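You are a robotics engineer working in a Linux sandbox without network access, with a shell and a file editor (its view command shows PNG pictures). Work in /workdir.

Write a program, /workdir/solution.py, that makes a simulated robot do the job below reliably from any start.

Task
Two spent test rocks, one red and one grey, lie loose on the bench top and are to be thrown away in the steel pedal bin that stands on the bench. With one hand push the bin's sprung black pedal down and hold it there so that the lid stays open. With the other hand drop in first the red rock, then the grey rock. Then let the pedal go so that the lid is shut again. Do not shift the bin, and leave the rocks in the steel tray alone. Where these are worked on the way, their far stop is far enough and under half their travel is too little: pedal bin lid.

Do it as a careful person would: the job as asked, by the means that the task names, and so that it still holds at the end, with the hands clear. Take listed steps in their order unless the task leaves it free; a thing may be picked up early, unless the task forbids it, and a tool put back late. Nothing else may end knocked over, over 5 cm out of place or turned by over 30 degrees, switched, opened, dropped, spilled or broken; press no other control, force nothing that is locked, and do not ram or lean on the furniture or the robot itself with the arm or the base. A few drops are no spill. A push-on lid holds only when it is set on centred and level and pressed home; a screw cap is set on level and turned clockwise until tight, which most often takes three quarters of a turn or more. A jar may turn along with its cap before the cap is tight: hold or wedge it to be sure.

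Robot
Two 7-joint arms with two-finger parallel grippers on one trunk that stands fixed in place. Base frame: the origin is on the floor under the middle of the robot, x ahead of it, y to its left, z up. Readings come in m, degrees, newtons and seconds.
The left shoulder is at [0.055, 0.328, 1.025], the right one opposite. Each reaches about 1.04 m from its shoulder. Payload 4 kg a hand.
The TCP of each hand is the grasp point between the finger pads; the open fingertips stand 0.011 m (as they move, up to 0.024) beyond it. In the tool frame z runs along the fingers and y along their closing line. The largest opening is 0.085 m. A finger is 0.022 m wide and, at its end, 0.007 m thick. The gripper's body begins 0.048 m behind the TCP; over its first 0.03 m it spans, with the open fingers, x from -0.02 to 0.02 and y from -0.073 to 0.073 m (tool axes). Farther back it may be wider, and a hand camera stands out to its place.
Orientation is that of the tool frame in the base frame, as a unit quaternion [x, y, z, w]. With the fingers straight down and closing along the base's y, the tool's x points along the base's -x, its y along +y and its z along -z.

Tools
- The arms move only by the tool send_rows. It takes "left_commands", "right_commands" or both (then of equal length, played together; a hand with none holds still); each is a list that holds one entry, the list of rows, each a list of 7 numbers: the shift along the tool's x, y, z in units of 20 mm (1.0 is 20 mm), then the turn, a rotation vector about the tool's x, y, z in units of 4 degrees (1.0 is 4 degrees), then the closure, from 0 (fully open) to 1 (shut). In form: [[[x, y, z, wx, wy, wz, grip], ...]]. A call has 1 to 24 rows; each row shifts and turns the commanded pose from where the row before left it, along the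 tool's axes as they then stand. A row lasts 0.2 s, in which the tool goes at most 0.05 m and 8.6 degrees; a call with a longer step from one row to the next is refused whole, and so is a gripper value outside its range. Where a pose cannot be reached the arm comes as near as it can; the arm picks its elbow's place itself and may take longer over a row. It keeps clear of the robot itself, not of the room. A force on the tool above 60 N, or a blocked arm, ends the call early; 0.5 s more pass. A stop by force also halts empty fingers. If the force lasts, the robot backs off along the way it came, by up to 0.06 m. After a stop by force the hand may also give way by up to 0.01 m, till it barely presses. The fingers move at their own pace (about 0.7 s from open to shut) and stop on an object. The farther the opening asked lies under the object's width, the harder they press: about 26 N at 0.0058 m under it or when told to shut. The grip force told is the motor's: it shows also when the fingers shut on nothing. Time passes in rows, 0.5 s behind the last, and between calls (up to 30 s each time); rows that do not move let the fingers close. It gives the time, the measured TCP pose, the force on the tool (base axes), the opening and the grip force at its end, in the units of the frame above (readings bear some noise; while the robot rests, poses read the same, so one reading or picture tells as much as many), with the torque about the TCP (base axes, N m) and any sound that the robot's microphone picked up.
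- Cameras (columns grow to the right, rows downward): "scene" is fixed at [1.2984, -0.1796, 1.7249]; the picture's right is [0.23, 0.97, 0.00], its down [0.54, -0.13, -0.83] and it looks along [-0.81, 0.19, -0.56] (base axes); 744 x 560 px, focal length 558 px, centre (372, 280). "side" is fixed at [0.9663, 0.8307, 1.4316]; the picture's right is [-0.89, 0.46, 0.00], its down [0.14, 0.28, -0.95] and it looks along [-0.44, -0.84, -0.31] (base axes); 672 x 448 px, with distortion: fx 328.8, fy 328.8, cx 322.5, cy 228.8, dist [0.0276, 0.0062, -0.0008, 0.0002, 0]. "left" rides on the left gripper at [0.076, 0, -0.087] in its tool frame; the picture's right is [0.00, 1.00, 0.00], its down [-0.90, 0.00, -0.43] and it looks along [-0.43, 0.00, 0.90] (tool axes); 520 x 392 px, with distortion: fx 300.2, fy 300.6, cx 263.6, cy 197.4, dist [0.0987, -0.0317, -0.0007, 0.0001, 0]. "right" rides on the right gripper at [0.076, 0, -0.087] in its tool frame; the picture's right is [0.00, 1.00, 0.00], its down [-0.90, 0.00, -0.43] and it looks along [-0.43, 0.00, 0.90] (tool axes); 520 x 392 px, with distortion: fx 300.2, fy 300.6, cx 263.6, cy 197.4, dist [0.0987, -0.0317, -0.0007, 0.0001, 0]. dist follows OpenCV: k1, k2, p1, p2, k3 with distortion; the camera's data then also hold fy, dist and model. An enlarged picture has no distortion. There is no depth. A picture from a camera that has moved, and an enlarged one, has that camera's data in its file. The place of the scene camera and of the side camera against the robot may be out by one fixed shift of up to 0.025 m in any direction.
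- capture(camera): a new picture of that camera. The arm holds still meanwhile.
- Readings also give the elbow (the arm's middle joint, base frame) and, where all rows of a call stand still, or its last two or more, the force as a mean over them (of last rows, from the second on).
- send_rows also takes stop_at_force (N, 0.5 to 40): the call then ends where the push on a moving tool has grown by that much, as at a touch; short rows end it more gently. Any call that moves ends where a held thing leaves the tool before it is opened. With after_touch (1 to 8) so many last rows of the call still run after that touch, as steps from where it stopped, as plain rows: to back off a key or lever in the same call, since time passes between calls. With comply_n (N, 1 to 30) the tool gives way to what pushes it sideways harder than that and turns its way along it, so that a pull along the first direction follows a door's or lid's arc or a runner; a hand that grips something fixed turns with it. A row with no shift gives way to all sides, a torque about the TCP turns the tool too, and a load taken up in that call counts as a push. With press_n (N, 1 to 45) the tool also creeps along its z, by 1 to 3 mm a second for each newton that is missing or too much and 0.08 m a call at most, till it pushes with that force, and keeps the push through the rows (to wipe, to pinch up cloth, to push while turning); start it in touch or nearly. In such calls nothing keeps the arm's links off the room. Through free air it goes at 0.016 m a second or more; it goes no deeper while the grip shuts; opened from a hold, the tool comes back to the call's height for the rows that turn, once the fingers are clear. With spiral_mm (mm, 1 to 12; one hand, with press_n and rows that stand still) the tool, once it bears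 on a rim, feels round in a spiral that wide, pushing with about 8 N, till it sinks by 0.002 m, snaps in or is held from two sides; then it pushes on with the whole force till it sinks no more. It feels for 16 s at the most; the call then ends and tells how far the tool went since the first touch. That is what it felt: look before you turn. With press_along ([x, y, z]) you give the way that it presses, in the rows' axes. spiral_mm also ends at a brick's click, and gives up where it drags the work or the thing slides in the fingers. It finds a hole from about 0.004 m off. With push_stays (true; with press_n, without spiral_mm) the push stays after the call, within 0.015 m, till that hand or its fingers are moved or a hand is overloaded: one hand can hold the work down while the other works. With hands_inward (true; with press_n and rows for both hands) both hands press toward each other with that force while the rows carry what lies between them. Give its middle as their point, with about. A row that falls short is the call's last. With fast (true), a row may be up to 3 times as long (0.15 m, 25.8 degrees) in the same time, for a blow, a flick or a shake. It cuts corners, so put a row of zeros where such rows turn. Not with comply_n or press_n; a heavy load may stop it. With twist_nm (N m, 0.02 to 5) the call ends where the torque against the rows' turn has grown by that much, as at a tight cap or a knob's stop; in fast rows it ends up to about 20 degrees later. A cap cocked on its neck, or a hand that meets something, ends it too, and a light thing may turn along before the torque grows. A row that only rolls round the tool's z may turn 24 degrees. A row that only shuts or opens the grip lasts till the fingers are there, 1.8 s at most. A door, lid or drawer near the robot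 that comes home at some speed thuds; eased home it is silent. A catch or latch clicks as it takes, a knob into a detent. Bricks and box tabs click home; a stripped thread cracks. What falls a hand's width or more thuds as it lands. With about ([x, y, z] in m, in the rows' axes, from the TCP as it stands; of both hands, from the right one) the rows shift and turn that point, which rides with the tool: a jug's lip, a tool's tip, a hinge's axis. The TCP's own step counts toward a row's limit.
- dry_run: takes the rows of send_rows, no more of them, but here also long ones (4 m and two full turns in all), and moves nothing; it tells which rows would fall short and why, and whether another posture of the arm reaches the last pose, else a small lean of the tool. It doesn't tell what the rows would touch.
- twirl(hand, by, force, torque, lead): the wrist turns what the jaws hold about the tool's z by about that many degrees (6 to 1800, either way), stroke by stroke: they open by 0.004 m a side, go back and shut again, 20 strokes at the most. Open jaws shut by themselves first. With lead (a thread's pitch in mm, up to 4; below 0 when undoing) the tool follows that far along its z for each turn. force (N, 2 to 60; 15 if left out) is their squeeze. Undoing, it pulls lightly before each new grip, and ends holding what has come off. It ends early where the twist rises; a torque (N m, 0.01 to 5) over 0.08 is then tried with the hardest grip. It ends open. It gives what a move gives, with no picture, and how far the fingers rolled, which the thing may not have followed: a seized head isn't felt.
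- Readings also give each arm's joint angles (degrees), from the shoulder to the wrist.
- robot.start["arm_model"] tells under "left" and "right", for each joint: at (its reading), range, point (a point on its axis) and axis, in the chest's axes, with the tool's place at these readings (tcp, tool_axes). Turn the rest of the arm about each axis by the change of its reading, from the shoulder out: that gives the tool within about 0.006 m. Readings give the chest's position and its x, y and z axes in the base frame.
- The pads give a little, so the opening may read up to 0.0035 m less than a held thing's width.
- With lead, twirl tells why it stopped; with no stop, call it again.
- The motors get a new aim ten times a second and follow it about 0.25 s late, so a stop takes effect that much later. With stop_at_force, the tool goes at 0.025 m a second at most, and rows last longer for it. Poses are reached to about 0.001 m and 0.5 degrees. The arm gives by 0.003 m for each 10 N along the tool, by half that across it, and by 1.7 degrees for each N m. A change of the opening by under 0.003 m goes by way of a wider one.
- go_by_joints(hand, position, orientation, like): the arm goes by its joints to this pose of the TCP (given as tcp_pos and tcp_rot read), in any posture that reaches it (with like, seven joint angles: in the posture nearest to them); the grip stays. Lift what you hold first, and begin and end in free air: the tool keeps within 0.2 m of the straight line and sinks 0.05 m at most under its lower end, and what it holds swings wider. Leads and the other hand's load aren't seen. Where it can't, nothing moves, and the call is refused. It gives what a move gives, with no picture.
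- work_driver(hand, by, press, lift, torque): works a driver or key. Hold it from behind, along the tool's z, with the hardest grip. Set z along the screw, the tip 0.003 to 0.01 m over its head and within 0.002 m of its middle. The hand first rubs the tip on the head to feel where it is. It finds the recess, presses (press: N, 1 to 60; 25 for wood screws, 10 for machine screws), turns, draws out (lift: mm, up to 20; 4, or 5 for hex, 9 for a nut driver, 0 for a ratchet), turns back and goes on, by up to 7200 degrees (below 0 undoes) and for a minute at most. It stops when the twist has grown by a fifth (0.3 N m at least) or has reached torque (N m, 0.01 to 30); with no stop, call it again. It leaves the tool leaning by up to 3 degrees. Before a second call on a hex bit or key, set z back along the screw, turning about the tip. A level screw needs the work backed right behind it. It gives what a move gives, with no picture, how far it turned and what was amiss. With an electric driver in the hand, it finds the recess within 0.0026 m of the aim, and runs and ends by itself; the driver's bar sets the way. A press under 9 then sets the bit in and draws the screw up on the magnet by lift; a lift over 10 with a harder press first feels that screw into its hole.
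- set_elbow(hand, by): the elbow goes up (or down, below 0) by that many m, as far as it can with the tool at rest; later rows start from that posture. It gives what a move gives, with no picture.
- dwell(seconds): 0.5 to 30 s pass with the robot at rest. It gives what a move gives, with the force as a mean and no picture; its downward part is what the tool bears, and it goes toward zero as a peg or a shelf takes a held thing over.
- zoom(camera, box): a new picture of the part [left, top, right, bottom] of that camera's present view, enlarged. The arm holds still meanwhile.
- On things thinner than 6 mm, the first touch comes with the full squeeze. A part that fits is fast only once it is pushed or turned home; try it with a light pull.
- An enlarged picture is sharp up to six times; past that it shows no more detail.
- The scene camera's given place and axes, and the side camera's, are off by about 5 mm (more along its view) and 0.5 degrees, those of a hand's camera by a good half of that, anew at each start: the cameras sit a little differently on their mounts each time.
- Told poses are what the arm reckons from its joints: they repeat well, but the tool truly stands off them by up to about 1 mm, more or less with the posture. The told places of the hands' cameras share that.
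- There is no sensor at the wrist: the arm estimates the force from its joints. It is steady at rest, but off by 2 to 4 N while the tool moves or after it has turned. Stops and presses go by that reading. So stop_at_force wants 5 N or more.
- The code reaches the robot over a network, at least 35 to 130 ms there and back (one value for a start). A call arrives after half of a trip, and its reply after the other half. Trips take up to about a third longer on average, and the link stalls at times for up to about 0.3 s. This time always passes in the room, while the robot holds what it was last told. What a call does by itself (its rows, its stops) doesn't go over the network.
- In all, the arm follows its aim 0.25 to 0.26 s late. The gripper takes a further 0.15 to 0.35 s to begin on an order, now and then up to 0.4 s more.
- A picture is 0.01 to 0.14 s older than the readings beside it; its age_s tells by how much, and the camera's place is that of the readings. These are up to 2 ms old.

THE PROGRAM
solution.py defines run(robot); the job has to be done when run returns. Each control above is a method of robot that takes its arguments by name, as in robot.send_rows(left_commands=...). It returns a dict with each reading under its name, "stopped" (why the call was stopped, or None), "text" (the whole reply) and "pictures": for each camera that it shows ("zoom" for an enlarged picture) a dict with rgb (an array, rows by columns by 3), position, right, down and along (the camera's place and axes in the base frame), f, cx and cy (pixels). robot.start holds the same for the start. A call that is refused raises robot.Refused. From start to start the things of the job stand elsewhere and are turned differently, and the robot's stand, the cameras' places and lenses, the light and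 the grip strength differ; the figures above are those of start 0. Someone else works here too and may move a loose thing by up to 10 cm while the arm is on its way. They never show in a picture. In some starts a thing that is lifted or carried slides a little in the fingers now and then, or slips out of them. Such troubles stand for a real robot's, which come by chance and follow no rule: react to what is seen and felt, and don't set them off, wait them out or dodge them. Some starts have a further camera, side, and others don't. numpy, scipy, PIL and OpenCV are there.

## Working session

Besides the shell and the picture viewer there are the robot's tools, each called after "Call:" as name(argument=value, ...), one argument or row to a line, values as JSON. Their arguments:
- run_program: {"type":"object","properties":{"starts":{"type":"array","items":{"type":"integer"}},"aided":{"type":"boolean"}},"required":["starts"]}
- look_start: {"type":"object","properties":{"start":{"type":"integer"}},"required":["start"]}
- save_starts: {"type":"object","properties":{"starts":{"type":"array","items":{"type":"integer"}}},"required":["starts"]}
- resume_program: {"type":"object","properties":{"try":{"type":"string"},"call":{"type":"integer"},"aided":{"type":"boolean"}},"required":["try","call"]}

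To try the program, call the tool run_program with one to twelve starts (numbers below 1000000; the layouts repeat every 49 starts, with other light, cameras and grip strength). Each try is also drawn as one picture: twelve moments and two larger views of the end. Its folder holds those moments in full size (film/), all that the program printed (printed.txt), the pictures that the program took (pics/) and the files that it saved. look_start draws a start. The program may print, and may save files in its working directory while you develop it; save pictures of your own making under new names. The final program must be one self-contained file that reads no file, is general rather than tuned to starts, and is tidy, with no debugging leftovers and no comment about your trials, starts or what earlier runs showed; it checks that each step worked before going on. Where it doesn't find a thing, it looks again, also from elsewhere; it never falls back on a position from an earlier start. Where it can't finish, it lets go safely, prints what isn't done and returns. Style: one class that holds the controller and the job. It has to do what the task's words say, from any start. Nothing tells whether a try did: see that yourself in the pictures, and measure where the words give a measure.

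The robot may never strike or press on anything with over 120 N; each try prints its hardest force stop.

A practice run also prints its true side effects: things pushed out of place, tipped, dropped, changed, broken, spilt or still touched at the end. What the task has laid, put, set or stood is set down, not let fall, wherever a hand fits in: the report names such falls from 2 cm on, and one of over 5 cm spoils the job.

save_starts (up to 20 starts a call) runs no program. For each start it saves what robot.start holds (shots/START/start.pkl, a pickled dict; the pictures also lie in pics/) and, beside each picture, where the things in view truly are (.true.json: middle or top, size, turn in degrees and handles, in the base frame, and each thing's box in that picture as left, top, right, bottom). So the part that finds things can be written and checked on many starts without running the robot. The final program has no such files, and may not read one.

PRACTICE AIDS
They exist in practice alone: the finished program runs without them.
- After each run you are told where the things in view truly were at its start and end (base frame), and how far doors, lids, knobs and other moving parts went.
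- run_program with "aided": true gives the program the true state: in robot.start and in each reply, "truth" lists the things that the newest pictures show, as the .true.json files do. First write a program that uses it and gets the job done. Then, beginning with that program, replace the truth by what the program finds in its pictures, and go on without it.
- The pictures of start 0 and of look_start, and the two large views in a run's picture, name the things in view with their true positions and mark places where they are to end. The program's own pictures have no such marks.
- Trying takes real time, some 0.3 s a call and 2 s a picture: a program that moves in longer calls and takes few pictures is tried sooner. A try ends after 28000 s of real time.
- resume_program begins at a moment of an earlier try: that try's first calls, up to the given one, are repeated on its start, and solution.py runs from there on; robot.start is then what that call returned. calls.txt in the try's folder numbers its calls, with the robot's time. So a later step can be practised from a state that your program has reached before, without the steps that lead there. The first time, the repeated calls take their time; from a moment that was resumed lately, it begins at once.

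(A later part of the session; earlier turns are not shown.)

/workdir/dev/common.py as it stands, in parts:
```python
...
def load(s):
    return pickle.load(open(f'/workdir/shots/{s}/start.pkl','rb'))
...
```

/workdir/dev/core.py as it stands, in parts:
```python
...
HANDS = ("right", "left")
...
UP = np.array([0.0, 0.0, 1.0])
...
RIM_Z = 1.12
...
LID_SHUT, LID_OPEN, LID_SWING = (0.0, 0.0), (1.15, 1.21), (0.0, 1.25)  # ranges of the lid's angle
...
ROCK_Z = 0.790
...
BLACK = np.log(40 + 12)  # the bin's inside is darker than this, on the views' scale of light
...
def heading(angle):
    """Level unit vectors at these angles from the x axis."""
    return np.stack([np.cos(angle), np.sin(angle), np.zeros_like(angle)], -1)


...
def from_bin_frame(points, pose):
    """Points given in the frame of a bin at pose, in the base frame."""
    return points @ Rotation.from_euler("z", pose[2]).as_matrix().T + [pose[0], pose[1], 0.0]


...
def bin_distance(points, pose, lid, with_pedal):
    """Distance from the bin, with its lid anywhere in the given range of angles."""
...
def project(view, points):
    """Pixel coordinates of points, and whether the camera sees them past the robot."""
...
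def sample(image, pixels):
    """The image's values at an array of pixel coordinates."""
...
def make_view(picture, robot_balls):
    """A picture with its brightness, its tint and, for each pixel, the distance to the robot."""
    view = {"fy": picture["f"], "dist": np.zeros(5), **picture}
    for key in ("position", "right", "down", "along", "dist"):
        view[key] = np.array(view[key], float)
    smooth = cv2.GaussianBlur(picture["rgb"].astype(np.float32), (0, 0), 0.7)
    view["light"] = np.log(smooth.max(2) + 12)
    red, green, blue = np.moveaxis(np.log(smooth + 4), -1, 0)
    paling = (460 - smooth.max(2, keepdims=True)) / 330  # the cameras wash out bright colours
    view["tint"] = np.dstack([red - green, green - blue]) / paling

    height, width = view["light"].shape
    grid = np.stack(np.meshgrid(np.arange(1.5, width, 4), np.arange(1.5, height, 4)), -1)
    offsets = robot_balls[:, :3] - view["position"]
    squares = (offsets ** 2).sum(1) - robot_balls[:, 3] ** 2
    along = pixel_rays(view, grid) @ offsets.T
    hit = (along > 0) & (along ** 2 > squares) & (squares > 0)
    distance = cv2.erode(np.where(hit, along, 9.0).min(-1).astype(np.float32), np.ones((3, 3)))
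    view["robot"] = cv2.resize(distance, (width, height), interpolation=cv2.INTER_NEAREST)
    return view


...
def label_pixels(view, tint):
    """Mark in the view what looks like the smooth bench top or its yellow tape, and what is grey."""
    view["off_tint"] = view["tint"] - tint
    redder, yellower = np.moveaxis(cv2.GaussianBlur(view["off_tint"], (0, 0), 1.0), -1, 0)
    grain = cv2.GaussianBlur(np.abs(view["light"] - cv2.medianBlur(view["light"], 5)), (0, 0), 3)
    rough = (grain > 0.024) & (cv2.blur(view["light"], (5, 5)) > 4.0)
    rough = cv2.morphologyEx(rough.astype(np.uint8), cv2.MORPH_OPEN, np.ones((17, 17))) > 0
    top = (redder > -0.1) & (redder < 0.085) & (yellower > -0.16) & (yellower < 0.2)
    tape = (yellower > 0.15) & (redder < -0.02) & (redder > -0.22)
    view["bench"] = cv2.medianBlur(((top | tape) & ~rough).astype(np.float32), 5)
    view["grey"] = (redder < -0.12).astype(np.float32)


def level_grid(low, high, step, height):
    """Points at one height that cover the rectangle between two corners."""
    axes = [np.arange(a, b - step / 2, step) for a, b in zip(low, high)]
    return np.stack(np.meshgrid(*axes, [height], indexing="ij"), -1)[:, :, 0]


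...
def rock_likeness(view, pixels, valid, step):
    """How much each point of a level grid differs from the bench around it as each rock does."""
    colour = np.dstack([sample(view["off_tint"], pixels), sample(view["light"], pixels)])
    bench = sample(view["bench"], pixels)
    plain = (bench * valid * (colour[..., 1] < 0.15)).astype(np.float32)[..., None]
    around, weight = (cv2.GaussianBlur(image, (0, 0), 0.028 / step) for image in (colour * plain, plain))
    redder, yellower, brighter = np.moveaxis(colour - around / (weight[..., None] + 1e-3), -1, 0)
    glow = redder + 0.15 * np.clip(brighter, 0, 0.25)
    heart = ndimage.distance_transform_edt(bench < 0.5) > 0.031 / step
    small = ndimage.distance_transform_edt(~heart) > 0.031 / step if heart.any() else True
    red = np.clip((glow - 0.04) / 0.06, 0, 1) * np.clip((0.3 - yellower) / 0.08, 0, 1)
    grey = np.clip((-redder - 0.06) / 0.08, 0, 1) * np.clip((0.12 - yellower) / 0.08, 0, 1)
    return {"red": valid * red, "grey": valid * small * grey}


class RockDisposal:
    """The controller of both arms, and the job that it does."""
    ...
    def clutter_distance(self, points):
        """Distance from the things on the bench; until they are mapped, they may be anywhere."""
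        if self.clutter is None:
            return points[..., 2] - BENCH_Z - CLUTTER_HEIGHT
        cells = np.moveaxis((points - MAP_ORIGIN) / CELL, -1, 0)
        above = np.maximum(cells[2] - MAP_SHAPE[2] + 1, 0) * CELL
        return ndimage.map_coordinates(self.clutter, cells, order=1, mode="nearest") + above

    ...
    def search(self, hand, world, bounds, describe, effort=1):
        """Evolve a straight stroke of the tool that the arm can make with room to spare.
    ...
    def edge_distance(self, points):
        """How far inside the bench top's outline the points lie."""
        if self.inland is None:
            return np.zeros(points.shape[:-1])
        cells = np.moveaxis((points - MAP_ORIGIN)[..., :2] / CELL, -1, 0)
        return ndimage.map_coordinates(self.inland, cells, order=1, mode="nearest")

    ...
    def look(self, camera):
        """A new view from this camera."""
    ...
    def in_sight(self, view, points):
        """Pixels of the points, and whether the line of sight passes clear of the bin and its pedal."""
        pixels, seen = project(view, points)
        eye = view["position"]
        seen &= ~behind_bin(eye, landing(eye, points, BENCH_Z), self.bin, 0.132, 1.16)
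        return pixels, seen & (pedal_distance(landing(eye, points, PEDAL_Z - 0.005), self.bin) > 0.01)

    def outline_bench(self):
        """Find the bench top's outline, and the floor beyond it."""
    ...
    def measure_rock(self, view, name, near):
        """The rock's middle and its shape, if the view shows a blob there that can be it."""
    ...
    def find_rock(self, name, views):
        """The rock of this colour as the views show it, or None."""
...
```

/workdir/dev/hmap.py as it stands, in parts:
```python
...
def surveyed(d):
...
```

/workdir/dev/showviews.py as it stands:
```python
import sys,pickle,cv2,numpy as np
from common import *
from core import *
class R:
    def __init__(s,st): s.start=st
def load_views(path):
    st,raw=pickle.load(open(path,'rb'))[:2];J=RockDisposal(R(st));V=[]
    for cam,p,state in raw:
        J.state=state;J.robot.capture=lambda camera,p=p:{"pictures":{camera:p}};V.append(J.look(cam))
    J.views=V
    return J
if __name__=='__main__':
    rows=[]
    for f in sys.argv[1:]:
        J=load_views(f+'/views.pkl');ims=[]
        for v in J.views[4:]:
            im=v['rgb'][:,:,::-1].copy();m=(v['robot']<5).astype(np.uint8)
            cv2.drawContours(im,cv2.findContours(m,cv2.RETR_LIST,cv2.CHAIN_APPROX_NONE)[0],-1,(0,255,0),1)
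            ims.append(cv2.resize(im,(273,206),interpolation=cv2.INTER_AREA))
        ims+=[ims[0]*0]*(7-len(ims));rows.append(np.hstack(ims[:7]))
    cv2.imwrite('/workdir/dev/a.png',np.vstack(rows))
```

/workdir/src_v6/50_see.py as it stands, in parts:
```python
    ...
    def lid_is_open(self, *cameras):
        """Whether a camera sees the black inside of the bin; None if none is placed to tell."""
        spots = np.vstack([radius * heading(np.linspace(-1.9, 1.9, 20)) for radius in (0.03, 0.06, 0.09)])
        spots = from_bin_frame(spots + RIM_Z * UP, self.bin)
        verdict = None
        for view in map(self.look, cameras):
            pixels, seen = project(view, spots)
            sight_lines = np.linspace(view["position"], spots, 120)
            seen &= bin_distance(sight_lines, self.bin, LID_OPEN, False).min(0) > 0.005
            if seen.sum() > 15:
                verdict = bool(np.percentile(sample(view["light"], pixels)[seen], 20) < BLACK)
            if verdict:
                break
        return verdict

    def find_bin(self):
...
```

View /workdir/dev/b.png

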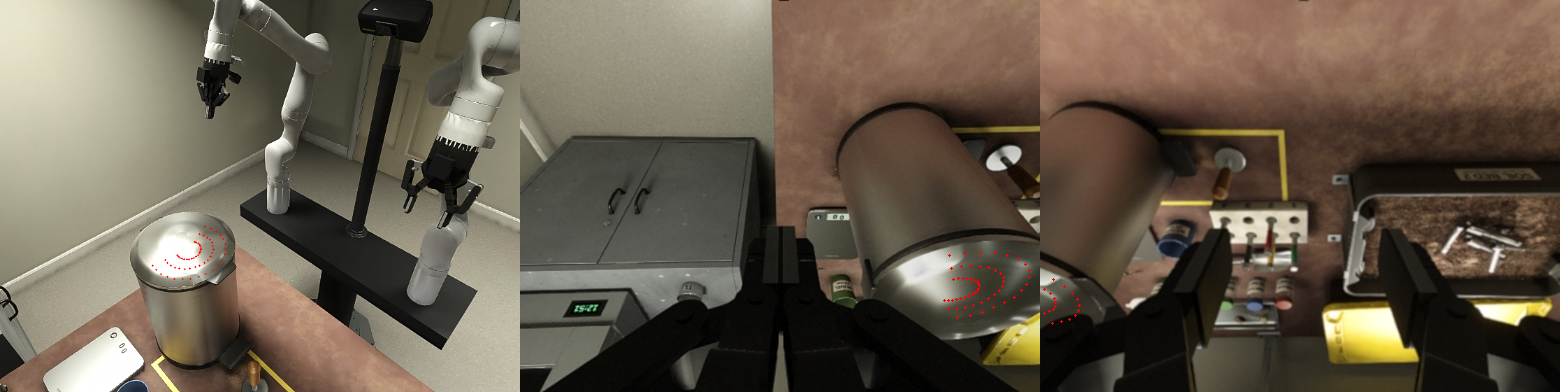

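```bash
cd /workdir/dev && export OMP_NUM_THREADS=1 && cat > lids.py <<'EOF'
from showviews import *
import re,glob
out=[]
for d in sorted(glob.glob('../runs/02[3578]_*')+glob.glob('../runs/03[478]_*'))[int(sys.argv[1])::2]:
    if not os.path.exists(d+'/views.pkl'): continue
    st,raw=pickle.load(open(d+'/views.pkl','rb'))[:2];J=RockDisposal(R(st));L=open(d+'/log.txt').read().split('\n')
    for i,l in enumerate(L):
        if 'fit_bin  ->' in l: J.bin=np.array(eval(l.split('-> ')[1]))
        if 'lid_is_open' in l:
            cams=l.split('lid_is_open')[1].split('->')[0].split();ids=[];k=i-1
            while re.search(r'look \w+ #',L[k]) and len(ids)<len(cams): ids.insert(0,int(L[k].split('#')[1]));k-=1
            spots=np.vstack([radius*heading(np.linspace(-1.9,1.9,20)) for radius in (0.03,0.06,0.09)]);spots=from_bin_frame(spots+RIM_Z*UP,J.bin)
            r=[]
            for n in ids:
                cam,p,J.state=raw[n];J.robot.capture=lambda camera,p=p:{"pictures":{camera:p}};v=J.look(cam)
                px,seen=project(v,spots);seen&=bin_distance(np.linspace(v['position'],spots,120),J.bin,LID_OPEN,False).min(0)>.005
                r.append((int((sample(v['light'],px)[seen]<BLACK).sum()),int(seen.sum())))
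            out.append((d[8:],'drop' if cams[0]!='scene' and cams[-1]=='scene' else 'end',r))
pickle.dump(out,open('lids%s.pkl'%sys.argv[1],'wb'))
EOF
(python3 lids.py 0 & python3 lids.py 1; wait); python3 - <<'EOF'
import pickle,numpy as np
O=pickle.load(open('lids0.pkl','rb'))+pickle.load(open('lids1.pkl','rb'))
for kind in('drop','end'):
    X=[(sum(b for b,n in r)/max(1,sum(n for b,n in r)),d,r) for d,k,r in O if k==kind]
    X.sort(reverse=kind=='end');print(kind,len(X),'fewest seen',sorted(sum(n for b,n in r) for _,_,r in X)[:8])
    for x in X[:7]: print('  %.2f'%x[0],*x[1:])
EOF
```

```text
drop 141 fewest seen [4, 16, 16, 16, 17, 18, 18, 18]
  0.25 023_start991 [(1, 4), (0, 0)]
  0.33 034_start5916 [(14, 42)]
  0.37 037_start926580 [(10, 27)]
  0.38 038_start303815 [(6, 16)]
  0.41 025_start1961 [(12, 29)]
  0.43 037_start286394 [(12, 28)]
  0.43 037_start762386 [(10, 23)]
end 75 fewest seen [2, 2, 4, 8, 10, 10, 12, 14]
  0.03 038_start463797 [(0, 60), (0, 55), (4, 18)]
  0.02 037_start926580 [(0, 15), (2, 54), (0, 15)]
  0.01 028_start3932 [(0, 60), (0, 55), (2, 19)]
  0.01 038_start494661 [(0, 45), (1, 53), (0, 5)]
  0.01 025_start1972 [(0, 60), (0, 55), (1, 18)]
  0.00 038_start895181 [(0, 0), (0, 34), (0, 0)]
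  0.00 038_start806547 [(0, 60), (0, 42), (0, 35)]
```

```bash
cd /workdir && python3 - <<'EOF'
def sub(path, old, new):
    s=open(path).read(); assert s.count(old)==1,(path,old,s.count(old)); open(path,'w').write(s.replace(old,new))
sub('src/50_see.py','''"""Whether a camera sees the black inside of the bin; None if none is placed to tell."""''','''"""Whether the cameras see the black inside of the bin; None if they aren't placed to tell."""''')
sub('src/50_see.py','''        verdict = None
        for view in map(self.look, cameras):''','''        black = []
        for view in map(self.look, cameras):''')
sub('src/50_see.py','''            if seen.sum() > 15:
                verdict = bool(np.percentile(sample(view["light"], pixels)[seen], 20) < BLACK)
            if verdict:
                break
        return verdict
''','''            black.extend(sample(view["light"], pixels)[seen] < BLACK)
            if len(black) > 15 and np.mean(black) > 0.15:
                return True
        return False if len(black) > 15 else None
''')
EOF
python3 dev/build.py dev/tail_log.py; grep -n "def lid_is_open" -A15 solution.py
```

```text
1032:    def lid_is_open(self, *cameras):
1033-        """Whether the cameras see the black inside of the bin; None if they aren't placed to tell."""
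1034-        spots = np.vstack([radius * heading(np.linspace(-1.9, 1.9, 20)) for radius in (0.03, 0.06, 0.09)])
1035-        spots = from_bin_frame(spots + RIM_Z * UP, self.bin)
1036-        black = []
1037-        for view in map(self.look, cameras):
1038-            pixels, seen = project(view, spots)
1039-            sight_lines = np.linspace(view["position"], spots, 120)
1040-            seen &= bin_distance(sight_lines, self.bin, LID_OPEN, False).min(0) > 0.005
1041-            black.extend(sample(view["light"], pixels)[seen] < BLACK)
1042-            if len(black) > 15 and np.mean(black) > 0.15:
1043-                return True
1044-        return False if len(black) > 15 else None
1045-
1046-    def find_bin(self):
1047-        """Find the bin from afar, then look round it until its pedal has been seen from close by."""
```

Call:
run_program(
  starts=[707823,257073,970759,441609,473706,499334,574991,546817,504091,975619,793389,778838],
)

```text
start 707823: the program ran to its end; ended at 266 s after 139 calls; force stops 0; side effects: none; picture: runs/039_start707823/film.png
truly, at the start (base frame, m): pedal bin lid middle [0.608, -0.151, 1.138], turned to -0.0 degrees (shut 0.0, open 94.0); test rock middle [0.589, 0.058, 0.789], turned -14.0 degrees; pedal bin middle [0.608, -0.15, 0.947], turned 0.0 degrees; test rock middle [0.437, 0.324, 0.789], turned 87.0 degrees; pedal middle [0.608, -0.3, 0.814], turned to -0.0 degrees (shut 0.0, open 6.0)
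truly, at the end (base frame, m): pedal bin lid middle [0.609, -0.151, 1.138], turned to -0.0 degrees (shut 0.0, open 94.0); test rock middle [0.522, -0.173, 0.807], turned 40.0 degrees; pedal bin middle [0.609, -0.15, 0.947], turned 0.0 degrees; test rock middle [0.591, -0.226, 0.812], turned -118.0 degrees
truly, parts that move: pedal bin lid turns from 0 (shut) to 94 (open) degrees: -0 at the start, -0 to 68.2 on the way, -0 at the end; pedal turns from 0 (shut) to 6 (open) degrees: -0 at the start, -0 to 6.5 on the way, -0 at the end; bench scale tare button slides from 0 (shut) to 2 (open) mm: -0 at the start, -0 to -0 on the way, -0 at the end
waver 0.03
waver 0.07
Done: both rocks are in the bin and its lid is shut.

start 257073: the program ran to its end; ended at 289 s after 140 calls; force stops 0; side effects: none; picture: runs/039_start257073/film.png
truly, at the start (base frame, m): pedal bin lid middle [0.679, -0.281, 1.138], turned to -0.0 degrees (shut 0.0, open 94.0); test rock middle [0.497, 0.195, 0.789], turned 175.0 degrees; pedal bin middle [0.678, -0.28, 0.947], turned 45.0 degrees; test rock middle [0.619, 0.303, 0.789], turned -26.0 degrees
truly, at the end (base frame, m): pedal bin lid middle [0.679, -0.281, 1.138], turned to -0.0 degrees (shut 0.0, open 94.0); test rock middle [0.739, -0.209, 0.807], turned -68.0 degrees; pedal bin middle [0.679, -0.28, 0.947], turned 46.0 degrees; test rock middle [0.67, -0.347, 0.812], turned 156.0 degrees
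truly, parts that move: pedal bin lid turns from 0 (shut) to 94 (open) degrees: -0 at the start, -0 to 75.1 on the way, -0 at the end; pedal turns from 0 (shut) to 6 (open) degrees: -0 at the start, -0 to 6.5 on the way, -0 at the end; bench scale tare button slides from 0 (shut) to 2 (open) mm: -0 at the start, -0 to -0 on the way, -0 at the end
waver 0.10
waver 0.06
Done: both rocks are in the bin and its lid is shut.

start 970759: the program ran to its end; ended at 244 s after 125 calls; force stops 0; side effects: none; picture: runs/039_start970759/film.png
truly, at the start (base frame, m): pedal bin lid middle [0.625, -0.215, 1.138], turned to -0.0 degrees (shut 0.0, open 94.0); test rock middle [0.431, 0.024, 0.789], turned 141.0 degrees; pedal bin middle [0.626, -0.216, 0.947], turned -136.0 degrees; test rock middle [0.394, 0.124, 0.789], turned 140.0 degrees; pedal middle [0.523, -0.107, 0.814], turned to -0.0 degrees (shut 0.0, open 6.0)
truly, at the end (base frame, m): pedal bin lid middle [0.626, -0.215, 1.138], turned to -0.0 degrees (shut 0.0, open 94.0); test rock middle [0.584, -0.296, 0.807], turned -165.0 degrees; pedal bin middle [0.626, -0.216, 0.947], turned -137.0 degrees; test rock middle [0.646, -0.263, 0.813], turned -126.0 degrees
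truly, parts that move: pedal bin lid turns from 0 (shut) to 94 (open) degrees: -0 at the start, -0 to 68.2 on the way, -0 at the end; pedal turns from 0 (shut) to 6 (open) degrees: -0 at the start, -0 to 6.5 on the way, -0 at the end
waver 0.13
waver 0.11
Done: both rocks are in the bin and its lid is shut.

start 441609: the program ran to its end; ended at 268 s after 133 calls; force stops 0; side effects: none; picture: runs/039_start441609/film.png
truly, at the start (base frame, m): pedal bin lid middle [0.614, -0.101, 1.138], turned to -0.0 degrees (shut 0.0, open 94.0); test rock middle [0.632, 0.088, 0.789], turned 3.0 degrees; pedal bin middle [0.614, -0.1, 0.947], turned 0.0 degrees; test rock middle [0.62, 0.351, 0.789], turned -39.0 degrees; pedal middle [0.614, -0.25, 0.814], turned to -0.0 degrees (shut 0.0, open 6.0)
truly, at the end (base frame, m): pedal bin lid middle [0.615, -0.101, 1.138], turned to -0.0 degrees (shut 0.0, open 94.0); test rock middle [0.592, -0.021, 0.807], turned -158.0 degrees; pedal bin middle [0.615, -0.1, 0.947], turned 0.0 degrees; test rock middle [0.57, -0.17, 0.812], turned 38.0 degrees
truly, parts that move: pedal bin lid turns from 0 (shut) to 94 (open) degrees: -0 at the start, -0 to 68.2 on the way, -0 at the end; pedal turns from 0 (shut) to 6 (open) degrees: -0 at the start, -0 to 6.5 on the way, -0 at the end; bench scale tare button slides from 0 (shut) to 2 (open) mm: -0 at the start, -0 to -0 on the way, -0 at the end
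waver 0.14
waver 0.16
Done: both rocks are in the bin and its lid is shut.

start 473706: the program ran to its end; ended at 269 s after 136 calls; force stops 0; side effects: none; picture: runs/039_start473706/film.png
truly, at the start (base frame, m): pedal bin lid middle [0.713, -0.101, 1.138], turned to -0.0 degrees (shut 0.0, open 94.0); test rock middle [0.641, 0.068, 0.789], turned 62.0 degrees; pedal bin middle [0.713, -0.1, 0.947], turned 0.0 degrees; test rock middle [0.818, 0.314, 0.789], turned 172.0 degrees
truly, at the end (base frame, m): pedal bin lid middle [0.714, -0.101, 1.138], turned to -0.0 degrees (shut 0.0, open 94.0); test rock middle [0.66, -0.169, 0.807], turned -13.0 degrees; pedal bin middle [0.714, -0.1, 0.947], turned 0.0 degrees; test rock middle [0.782, -0.068, 0.812], turned 160.0 degrees
truly, parts that move: pedal bin lid turns from 0 (shut) to 94 (open) degrees: -0 at the start, -0 to 68.2 on the way, -0 at the end; pedal turns from 0 (shut) to 6 (open) degrees: -0 at the start, -0 to 6.5 on the way, -0 at the end; bench scale tare button slides from 0 (shut) to 2 (open) mm: -0 at the start, -0 to -0 on the way, -0 at the end
waver 0.16
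waver 0.14
Done: both rocks are in the bin and its lid is shut.

start 499334: the program ran to its end; ended at 549 s after 293 calls; force stops 0; side effects: none; picture: runs/039_start499334/film.png
truly, at the start (base frame, m): pedal bin lid middle [0.624, -0.204, 1.138], turned to -0.0 degrees (shut 0.0, open 94.0); test rock middle [0.42, -0.175, 0.789], turned -132.0 degrees; pedal bin middle [0.625, -0.204, 0.947], turned -88.0 degrees; test rock middle [0.506, 0.08, 0.789], turned -64.0 degrees; pedal middle [0.475, -0.208, 0.814], turned to -0.0 degrees (shut 0.0, open 6.0)
truly, at the end (base frame, m): pedal bin lid middle [0.624, -0.204, 1.138], turned to -0.0 degrees (shut 0.0, open 94.0); test rock middle [0.42, -0.175, 0.789], turned -132.0 degrees; pedal bin middle [0.625, -0.204, 0.947], turned -88.0 degrees; test rock middle [0.506, 0.08, 0.789], turned -64.0 degrees
truly, parts that move: pedal bin lid turns from 0 (shut) to 94 (open) degrees: -0 at the start, -0 to -0 on the way, -0 at the end; pedal turns from 0 (shut) to 6 (open) degrees: -0 at the start, -0 to -0 on the way, -0 at the end; bench scale tare button slides from 0 (shut) to 2 (open) mm: -0 at the start, -0 to -0 on the way, -0 at the end
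Setback: the red rock could not be picked up.
Setback: the red rock could not be picked up.
Setback: the red rock could not be picked up.
Setback: the red rock could not be picked up.
Not done: not in the bin: the red rock, the grey rock

start 574991: the program ran to its end; ended at 259 s after 132 calls; force stops 0; side effects: none; picture: runs/039_start574991/film.png
truly, at the start (base frame, m): pedal bin lid middle [0.686, -0.274, 1.138], turned to -0.0 degrees (shut 0.0, open 94.0); test rock middle [0.656, 0.079, 0.789], turned -91.0 degrees; pedal bin middle [0.685, -0.274, 0.947], turned 82.0 degrees; test rock middle [0.5, 0.311, 0.789], turned -161.0 degrees; soil tamper middle [0.582, 0.13, 0.842], turned -90.0 degrees
truly, at the end (base frame, m): pedal bin lid middle [0.687, -0.274, 1.138], turned to -0.0 degrees (shut 0.0, open 94.0); test rock middle [0.65, -0.192, 0.807], turned 7.0 degrees; pedal bin middle [0.686, -0.274, 0.947], turned 82.0 degrees; test rock middle [0.744, -0.197, 0.812], turned 109.0 degrees
truly, parts that move: pedal bin lid turns from 0 (shut) to 94 (open) degrees: -0 at the start, -0 to 68.2 on the way, -0 at the end; pedal turns from 0 (shut) to 6 (open) degrees: -0 at the start, -0 to 6.5 on the way, -0 at the end; bench scale tare button slides from 0 (shut) to 2 (open) mm: -0 at the start, -0 to -0 on the way, -0 at the end
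waver 0.08
waver 0.19
Done: both rocks are in the bin and its lid is shut.

start 546817: the program ran to its end; ended at 221 s after 114 calls; force stops 0; side effects: none; picture: runs/039_start546817/film.png
truly, at the start (base frame, m): pedal bin lid middle [0.689, -0.224, 1.138], turned to -0.0 degrees (shut 0.0, open 94.0); test rock middle [0.861, 0.056, 0.789], turned 93.0 degrees; pedal bin middle [0.689, -0.225, 0.947], turned 147.0 degrees; test rock middle [0.813, 0.269, 0.789], turned -169.0 degrees
truly, at the end (base frame, m): pedal bin lid middle [0.69, -0.224, 1.138], turned to -0.0 degrees (shut 0.0, open 94.0); test rock middle [0.729, -0.146, 0.807], turned -67.0 degrees; pedal bin middle [0.689, -0.225, 0.947], turned 147.0 degrees; test rock middle [0.696, -0.179, 0.812], turned 72.0 degrees
truly, parts that move: pedal bin lid turns from 0 (shut) to 94 (open) degrees: -0 at the start, -0 to 68.2 on the way, -0 at the end; bench scale tare button slides from 0 (shut) to 2 (open) mm: -0 at the start, -0 to -0 on the way, -0 at the end; pedal turns from 0 (shut) to 6 (open) degrees: -0 at the start, -0 to 6.5 on the way, -0 at the end
waver 0.11
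waver 0.07
Done: both rocks are in the bin and its lid is shut.

start 504091: the program ran to its end; ended at 262 s after 126 calls; force stops 0; side effects: none; picture: runs/039_start504091/film.png
truly, at the start (base frame, m): pedal bin lid middle [0.579, -0.101, 1.138], turned to -0.0 degrees (shut 0.0, open 94.0); test rock middle [0.493, 0.374, 0.789], turned 90.0 degrees; pedal bin middle [0.579, -0.1, 0.947], turned 0.0 degrees; test rock middle [0.479, 0.444, 0.789], turned 113.0 degrees; pedal middle [0.579, -0.25, 0.814], turned to -0.0 degrees (shut 0.0, open 6.0); soil tamper middle [0.649, 0.18, 0.842], turned -90.0 degrees
truly, at the end (base frame, m): pedal bin lid middle [0.579, -0.101, 1.138], turned to -0.0 degrees (shut 0.0, open 94.0); test rock middle [0.503, -0.063, 0.813], turned 133.0 degrees; pedal bin middle [0.579, -0.1, 0.947], turned 0.0 degrees; test rock middle [0.579, -0.102, 0.82], turned -78.0 degrees
truly, parts that move: pedal bin lid turns from 0 (shut) to 94 (open) degrees: -0 at the start, -0 to 68.2 on the way, -0 at the end; pedal turns from 0 (shut) to 6 (open) degrees: -0 at the start, -0 to 6.5 on the way, -0 at the end; bench scale tare button slides from 0 (shut) to 2 (open) mm: -0 at the start, -0 to -0 on the way, -0 at the end
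waver 0.08
waver 0.06
Done: both rocks are in the bin and its lid is shut.

start 975619: the program ran to its end; ended at 272 s after 131 calls; force stops 0; side effects: none; picture: runs/039_start975619/film.png
truly, at the start (base frame, m): pedal bin lid middle [0.676, -0.221, 1.138], turned to -0.0 degrees (shut 0.0, open 94.0); test rock middle [0.604, 0.079, 0.789], turned 103.0 degrees; pedal bin middle [0.675, -0.221, 0.947], turned 84.0 degrees; test rock middle [0.652, 0.207, 0.789], turned -73.0 degrees
truly, at the end (base frame, m): pedal bin lid middle [0.677, -0.221, 1.138], turned to -0.0 degrees (shut 0.0, open 94.0); test rock middle [0.664, -0.214, 0.813], turned 21.0 degrees; pedal bin middle [0.676, -0.221, 0.947], turned 84.0 degrees; test rock middle [0.607, -0.202, 0.813], turned 45.0 degrees
truly, parts that move: pedal bin lid turns from 0 (shut) to 94 (open) degrees: -0 at the start, -0 to 68.2 on the way, -0 at the end; pedal turns from 0 (shut) to 6 (open) degrees: -0 at the start, -0 to 6.5 on the way, -0 at the end; bench scale tare button slides from 0 (shut) to 2 (open) mm: -0 at the start, -0 to -0 on the way, -0 at the end
waver 0.08
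waver 0.11
Done: both rocks are in the bin and its lid is shut.

start 793389: the program ran to its end; ended at 268 s after 134 calls; force stops 0; side effects: none; picture: runs/039_start793389/film.png
truly, at the start (base frame, m): pedal bin lid middle [0.683, -0.15, 1.138], turned to -0.0 degrees (shut 0.0, open 94.0); test rock middle [0.464, 0.202, 0.789], turned 164.0 degrees; pedal bin middle [0.682, -0.151, 0.947], turned 120.0 degrees; test rock middle [0.516, 0.35, 0.789], turned 105.0 degrees
truly, at the end (base frame, m): pedal bin lid middle [0.683, -0.15, 1.138], turned to -0.0 degrees (shut 0.0, open 94.0); test rock middle [0.721, -0.097, 0.807], turned 154.0 degrees; pedal bin middle [0.683, -0.151, 0.947], turned 120.0 degrees; test rock middle [0.661, -0.156, 0.813], turned 40.0 degrees
truly, parts that move: pedal bin lid turns from 0 (shut) to 94 (open) degrees: -0 at the start, -0 to 68.2 on the way, -0 at the end; pedal turns from 0 (shut) to 6 (open) degrees: -0 at the start, -0 to 6.5 on the way, -0 at the end
waver 0.06
waver 0.06
Done: both rocks are in the bin and its lid is shut.

start 778838: the program ran to its end; ended at 249 s after 134 calls; force stops 0; side effects: none; picture: runs/039_start778838/film.png
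truly, at the start (base frame, m): pedal bin lid middle [0.62, -0.321, 1.138], turned to -0.0 degrees (shut 0.0, open 94.0); test rock middle [0.38, -0.023, 0.789], turned 80.0 degrees; pedal bin middle [0.62, -0.32, 0.947], turned 0.0 degrees; test rock middle [0.51, 0.07, 0.789], turned 115.0 degrees; pedal middle [0.62, -0.47, 0.814], turned to -0.0 degrees (shut 0.0, open 6.0)
truly, at the end (base frame, m): pedal bin lid middle [0.62, -0.321, 1.138], turned to -0.0 degrees (shut 0.0, open 94.0); test rock middle [0.665, -0.319, 0.813], turned -83.0 degrees; pedal bin middle [0.62, -0.32, 0.947], turned 0.0 degrees; test rock middle [0.613, -0.318, 0.813], turned -134.0 degrees
truly, parts that move: pedal bin lid turns from 0 (shut) to 94 (open) degrees: -0 at the start, -0 to 68.2 on the way, -0 at the end; pedal turns from 0 (shut) to 6 (open) degrees: -0 at the start, -0 to 6.5 on the way, -0 at the end; bench scale tare button slides from 0 (shut) to 2 (open) mm: -0 at the start, -0 to -0 on the way, -0 at the end
waver 0.09
waver 0.10
Done: both rocks are in the bin and its lid is shut.
```

```bash
cd /workdir && cut -c1-170 runs/039_start499334/log.txt | sed -n 1,90p | grep -v "plan_drop\|plan_tread\|fit_bin\|match"; echo; grep "plan_drop\|!!\|slide\|LIKE\|go_to" runs/039_start257073/log.txt | cut -c1-220 | tail -12
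```

```text
   2.6   1 > survey
   2.6   1   > find_bin
   2.6   2     look scene #0
   2.6   3     look right #1
   2.6   4     look left #2
   2.6   5     look side #3
   2.6   5     spot_bin  -> [[0.632, -0.204], 3.4990642]
  11.3   9     look right #4
  16.1  12     look right #5
  32.6  21     look left #6
  36.1  23     look left #7
  39.8  25     look left #8
  43.7  27     look left #9
  43.7  27   find_bin  -> None
  43.7  27   find_rock red  -> rock [0.418, -0.177]
  43.7  27   find_rock grey  -> rock [0.505, 0.081]
  43.7  27 survey  -> None
  43.7  27 > choose_tread
  43.7  27   plan_pick left 1 -> gap 0.024 cost 0.019 genes [-1.681, -0.331, 0.008]
  43.7  27   plan_pick left 1 -> gap 0.064 cost 0.003 genes [3.754, -0.054, 0.001]
  43.7  27   plan_pick right 1 -> gap 0.025 cost 0.021 genes [-1.677, -0.336, -0.019]
  43.7  27   plan_pick right 1 -> gap 0.064 cost 0.005 genes [3.755, -0.059, 0.001]
  43.7  27   plan_pick left 1 -> gap 0.064 cost 0.003 genes [3.755, -0.049, -0.001]
  43.7  27   plan_pick left 1 -> gap 0.064 cost 0.003 genes [-2.532, -0.055, 0.001]
  43.7  27 choose_tread  -> gap 0.028 cost 0.015 genes [0.162, 0.015, 1.401, 0.792, 1.755]
  43.7  27   gaps [0.0493 0.0284 0.0281] [ -41.   50.  -33.  117.  -40.   33. -145.] right 0.0
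  43.7  27 > dispose red
  43.7  27   plan_pick left  -> gap 0.015 cost 0.029 genes [-2.003, -0.455, -0.024]
  43.7  27   barred red  -> True
  43.7  27   > fetch red
  56.9  28     set_opening left  -> 0.072
  56.9  28     plan_pick left 1 -> gap 0.025 cost 0.018 genes [-1.686, -0.331, -0.011]
  62.2  30     > pinch red
  62.2  31       look left #10
  62.2  31       find_rock red  -> None
  63.3  32     pinch red  -> False
  64.8  33     set_opening left  -> 0.072
  64.8  33     > search_for red
  70.4  36       look left #11
  70.4  36       find_rock red  -> None
  72.0  38       look left #12
  72.0  38       find_rock red  -> None
  74.9  40       look left #13
  74.9  40       find_rock red  -> None
  78.7  42       look left #14
  78.7  42       find_rock red  -> None
  88.4  46       look left #15
  88.4  46       find_rock red  -> None
  98.3  51       look left #16
  98.3  51       find_rock red  -> None
 105.8  55       look left #17
 105.8  55       find_rock red  -> None
 114.7  60       look left #18
 114.7  60       find_rock red  -> None
 125.5  66       look left #19
 125.5  66       find_rock red  -> None
 133.1  70       look left #20
 133.1  70       find_rock red  -> None
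 133.1  70     search_for red  -> []
 133.1  70   fetch red  -> False
 133.1  70   EXC dispose RuntimeError('the red rock could not be picked up')
 133.1  70 > stand_down
 145.5  76 stand_down  -> None
 145.5  76 > survey
 145.5  76   > find_bin
 145.5  77     look scene #21
 145.5  78     look right #22
 145.5  79     look left #23
 145.5  80     look side #24
 145.5  80     spot_bin  -> [[0.632, -0.204], 3.5168066]
 153.2  84     look right #25
 159.4  88     look right #26
 176.7  97     look left #27
 179.9  99     look left #28
 185.8 103     look left #29
 190.5 106     look left #30
 190.5 106   find_bin  -> None
 190.5 106   find_rock red  -> rock [0.416, -0.176]
 190.5 106   find_rock grey  -> rock [0.505, 0.083]

  48.0  32   plan_drop left 2 -> gap -0.005 cost 0.075 genes [-0.039, -0.054, -0.015, -0.094, 1.48, -0.047, 0.187, -0.274]
  48.0  32   plan_drop left 3 -> gap 0.006 cost 0.064 genes [0.051, 0.057, -0.046, -1.561, 1.735, -2.932, 0.042, 0.24]
  48.0  32   plan_drop right 1 -> gap 0.031 cost 0.022 genes [0.022, -0.027, -0.009, 1.14, 0.709, -3.173, 0.911, -0.237]
  91.0  38     !! send_rows None ['heard: click'] [([0.792, -0.413, 0.816], [-3.4, 1.6, 9.1], 0.0), ([0.554, 0.048, 1.158], [1.3, 2.0, 1.9], 0.085)]
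 112.2  53     plan_drop left 1 -> gap -0.007 cost 0.085 genes [-0.044, -0.058, -0.031, -0.049, 1.63, -0.31, 0.874, -0.399]
 112.2  53     plan_drop left 2 -> gap -0.005 cost 0.079 genes [0.025, 0.074, -0.017, -1.484, 1.421, 3.377, 0.271, 0.433]
 112.2  53     plan_drop left 3 -> gap -0.004 cost 0.076 genes [0.041, 0.048, -0.021, -1.576, 1.594, 3.203, 0.534, 0.245]
 134.3  61     !! send_rows None ['heard: thud'] [([0.794, -0.412, 0.809], [-3.1, 2.1, 14.6], 0.0), ([0.719, -0.22, 1.139], [1.4, 1.3, 2.4], 0.0597)]
 172.1  86     plan_drop left 1 -> gap -0.002 cost 0.075 genes [-0.053, -0.051, -0.031, -0.128, 1.75, 3.105, 0.198, 0.012]
 172.1  86     plan_drop left 2 -> gap 0.004 cost 0.066 genes [0.051, 0.051, -0.036, -1.558, 1.686, 0.144, 0.141, -0.071]
 172.1  86     plan_drop left 3 -> gap -0.005 cost 0.075 genes [0.015, 0.061, -0.025, -1.611, 1.496, -2.824, 0.137, 0.249]
 203.7 101     !! send_rows None ['heard: thud'] [([0.795, -0.413, 0.809], [-4.3, 1.7, 16.4], 0.0), ([0.73, -0.216, 1.154], [-0.1, 0.6, 0.5], 0.0601)]
```

```bash
cd /workdir/dev && export OMP_NUM_THREADS=1 && cat > miss.py <<'EOF'
from hmap import *
d=sys.argv[1];name=sys.argv[2];P=np.array([float(sys.argv[3]),float(sys.argv[4]),ROCK_Z])
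J=surveyed(d);ims=[]
print('edge',J.edge_distance(P[None]),'clutter',J.clutter_distance(P[None]),J.tint)
for n in map(int,sys.argv[5:]):
    v=J.all[n];label_pixels(v,J.tint[v['camera']])
    g=level_grid(P[:2]-.07,P[:2]+.07,.0012,ROCK_Z);px,valid=J.in_sight(v,g)
    L=rock_likeness(v,px,valid,.0012)[name]
    print(n,'find',(r:=J.find_rock(name,[v])) and r['place'].round(3),'measure',(r:=J.measure_rock(v,name,P)) and r['place'].round(3))
    u=lambda a:cv2.resize(cv2.cvtColor((255*np.clip(a,0,1)).astype(np.uint8),cv2.COLOR_GRAY2BGR),(130,130))
    row=np.hstack([cv2.resize(sample(v['rgb'],px)[:,:,::-1],(130,130)),u(L),u(sample(v['bench'],px)),u(valid*1.)])
    ims.append(np.vstack([v['rgb'][:,:,::-1],row]))
cv2.imwrite('b.png',np.hstack(ims))
EOF
python3 miss.py ../runs/039_start499334 red 0.42 -0.175 9 10 11
```

```text
edge [0.05857608] clutter [0.29219516] {'right': array([0.2618037 , 0.15260324], dtype=float32), 'left': array([0.29193285, 0.17914474], dtype=float32)}
9 find None measure None
10 find None measure None
11 find None measure None
```

View /workdir/dev/b.png

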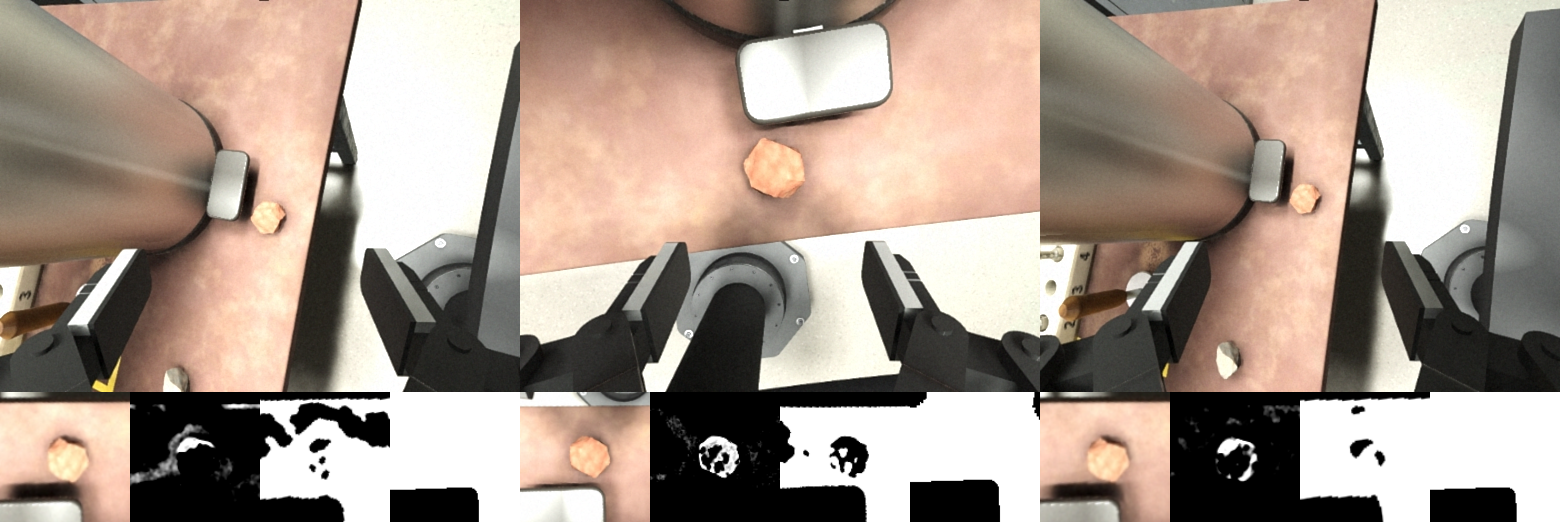

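```bash
cd /workdir/dev && export OMP_NUM_THREADS=1 OPENBLAS_NUM_THREADS=1 && cat > clipset.py <<'EOF'
from showviews import *
import re,glob
out=[]
D=sorted(glob.glob('../runs/02[3578]_*')+glob.glob('../runs/03[4789]_*')+glob.glob('../runs/01[1-3]_*'))
for d in D[int(sys.argv[1])::2]:
    if not os.path.exists(d+'/views.pkl'): continue
    L=open(d+'/log.txt').read()
    try:
        n0=len(re.findall(r'look \w+ #',L.split(' survey  ->')[0]));b=np.array(eval(re.findall(r'fit_bin  -> (\[.*\])',L.split(' survey  ->')[0])[-1]))
        P=np.r_[eval(re.findall(r'find_rock red  -> rock (\[.*\])',L)[0]),ROCK_Z]
    except Exception as e: print('skip',d);continue
    n1=len(re.findall(r'look \w+ #',re.split(r'set_opening \w+  -> 0.0[2-5]',L)[0]))
    st,raw=pickle.load(open(d+'/views.pkl','rb'))[:2];J=RockDisposal(R(st));V=[]
    for cam,p,J.state in raw[:min(max(n0,n1),n0+4)]:
        J.robot.capture=lambda camera,p=p:{"pictures":{camera:p}};V.append(J.look(cam))
    J.bin=b;J.views=[v for v in V[:n0] if v['camera'] in HANDS];J.outline_bench()
    for n,v in enumerate(V):
        if v['camera'] not in HANDS: continue
        label_pixels(v,J.tint[v['camera']])
        g=level_grid(P[:2]-.07,P[:2]+.07,.0012,ROCK_Z);px,valid=J.in_sight(v,g);r=np.linalg.norm(g-P,axis=-1)
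        if valid[r<.028].mean()<.95: continue
        rgb=sample(v['rgb'],px)
        out.append(dict(d=d[8:],n=n,close=n>=n0,P=P,bin=b,tint=J.tint[v['camera']],rock=np.median(rgb[r<.014],0),bench=np.median(rgb[(r>.04)&valid],0),ok=J.measure_rock(v,'red',P) is not None,crop=rgb,
          view={k:v[k] for k in('rgb','position','right','down','along','f','fy','cx','cy','dist','camera')},robot=v['robot'][::4,::4].astype(np.float16)))
pickle.dump(out,open('clip%s.pkl'%sys.argv[1],'wb'))
EOF
(timeout 560 python3 clipset.py 0 & timeout 560 python3 clipset.py 1; wait); python3 - <<'EOF'
import pickle,numpy as np
O=pickle.load(open('clip0.pkl','rb'))+pickle.load(open('clip1.pkl','rb'))
print(len(O),len({o['d'] for o in O}))
for lo,hi in((0,100),(100,150),(150,200),(200,230),(230,245),(245,252),(252,256)):
    X=[o for o in O if lo<=o['rock'][0]<hi]
    if not X: continue
    l=lambda c:np.log(c+4.)
    T=np.array([np.r_[-np.diff(l(o['rock']))+np.diff(l(o['bench'])),l(o['rock'][0])-l(o['bench'][0])] for o in X])
    print(lo,hi,len(X),'ok %.2f'%np.mean([o['ok'] for o in X]),'close',[int(f([o['ok'] for o in X if o['close']])) for f in(sum,len)],'redder',np.percentile(T[:,0],[5,50,95]).round(2),'yellower',np.percentile(T[:,1],[5,50,95]).round(2),'brighter',np.percentile(T[:,2],[5,50,95]).round(2))
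for o in O:
    if o['rock'][0]>=245: print(o['d'],o['n'],o['rock'],o['bench'],o['ok'],end=' | ')
EOF
```

```text
728 116
0 100 84 ok 1.00 close [57, 57] redder [0.15 0.2  0.24] yellower [0.04 0.12 0.18] brighter [-0.45 -0.03  0.36]
100 150 183 ok 0.99 close [97, 97] redder [0.12 0.16 0.22] yellower [0.03 0.13 0.18] brighter [-0.11  0.18  0.44]
150 200 266 ok 0.99 close [77, 77] redder [0.08 0.11 0.18] yellower [0.07 0.12 0.15] brighter [0.07 0.23 0.44]
200 230 145 ok 1.00 close [7, 7] redder [0.05 0.09 0.12] yellower [0.08 0.11 0.13] brighter [0.14 0.22 0.38]
230 245 30 ok 1.00 close [0, 0] redder [0.03 0.07 0.1 ] yellower [0.08 0.1  0.11] brighter [0.13 0.21 0.28]
245 252 10 ok 0.90 close [0, 0] redder [0.06 0.07 0.09] yellower [0.09 0.1  0.12] brighter [0.15 0.2  0.29]
252 256 10 ok 0.30 close [0, 4] redder [-0.07 -0.02  0.09] yellower [0.09 0.11 0.13] brighter [0.   0.06 0.23]
013_start38 7 [254. 204. 156.] [241. 190. 159.] False | 013_start38 8 [255. 209. 159.] [237. 186. 155.] False | 025_start1964 5 [251. 190. 143.] [187. 152. 126.] True | 025_start1984 5 [246. 187. 149.] [208. 167. 146.] True | 028_start3958 2 [246. 174. 137.] [198. 153. 133.] True | 028_start3958 7 [248.5 177.  140. ] [209. 162. 143.] True | 028_start3958 8 [245. 174. 136.] [204. 158. 139.] True | 039_start778838 5 [245. 173. 128.] [190. 144. 120.] True | 011_start19 2 [251. 201. 165.] [220. 189. 171.] True | 025_start1980 2 [249. 183. 144.] [189. 149. 130.] True | 025_start1980 7 [254. 189. 150.] [198. 161. 140.] True | 025_start1980 9 [245. 182. 144.] [181. 143. 124.] True | 034_start5902 2 [252. 177. 132.] [205. 159. 136.] True | 038_start279905 7 [247. 206. 178.] [209. 189. 180.] False | 038_start341203 5 [254. 182. 139.] [210. 164. 142.] True | 039_start499334 9 [254. 230. 182.] [253. 214.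 190.] False | 039_start499334 10 [254. 210. 163.] [239. 193. 170.] False | 039_start499334 11 [254. 214. 168.] [244. 200. 177.] False | 039_start499334 12 [254.  233.  184.5] [253. 216. 191.] False | 039_start499334 13 [254. 224. 178.] [249. 203. 179.] False | 
```

```bash
cd /workdir && export OMP_NUM_THREADS=1 OPENBLAS_NUM_THREADS=1 && cp dev/core.py dev/core_old.py && python3 - <<'EOF'
def sub(path, old, new):
    s=open(path).read(); assert s.count(old)==1,(path,old,s.count(old)); open(path,'w').write(s.replace(old,new))
sub('src/10_pictures.py','''    view["tint"] = np.dstack([red - green, green - blue]) / paling
''','''    view["tint"] = np.dstack([red - green, green - blue]) / paling
    view["glare"] = np.clip((smooth[..., 0] - 242) / 8, 0, 1)  # where red is cut off at its limit
''')
sub('src/10_pictures.py','''    glow = redder + 0.15 * np.clip(brighter, 0, 0.25)
''','''    glow = np.maximum(redder + 0.15 * np.clip(brighter, 0, 0.25),
                      0.7 * yellower * sample(view["glare"], pixels))  # in glare the red rock looks orange
''')
sub('src/10_pictures.py','''    top = (redder > -0.1) & (redder < 0.085) & (yellower > -0.16) & (yellower < 0.2)
''','''    top = (redder > -0.1 - 0.07 * view["glare"]) & (redder < 0.085) & (yellower > -0.16) & (yellower < 0.2)
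''')
EOF
python3 dev/build.py; cd dev; python3 miss.py ../runs/039_start499334 red 0.42 -0.175 9 10 11; python3 miss.py ../runs/039_start499334 red 0.42 -0.175 12 13 31 >/dev/null; cp b.png m1.png; python3 miss.py ../runs/039_start499334 red 0.42 -0.175 9 10 12
```

```text
edge [0.05857608] clutter [0.29219516] {'right': array([0.2618037 , 0.15260324], dtype=float32), 'left': array([0.29193285, 0.17914474], dtype=float32)}
9 find None measure None
10 find [ 0.419 -0.171  0.79 ] measure [ 0.419 -0.171  0.79 ]
11 find [ 0.421 -0.173  0.79 ] measure [ 0.421 -0.173  0.79 ]
edge [0.05857608] clutter [0.29219516] {'right': array([0.2618037 , 0.15260324], dtype=float32), 'left': array([0.29193285, 0.17914474], dtype=float32)}
9 find None measure None
10 find [ 0.419 -0.171  0.79 ] measure [ 0.419 -0.171  0.79 ]
12 find None measure None
```

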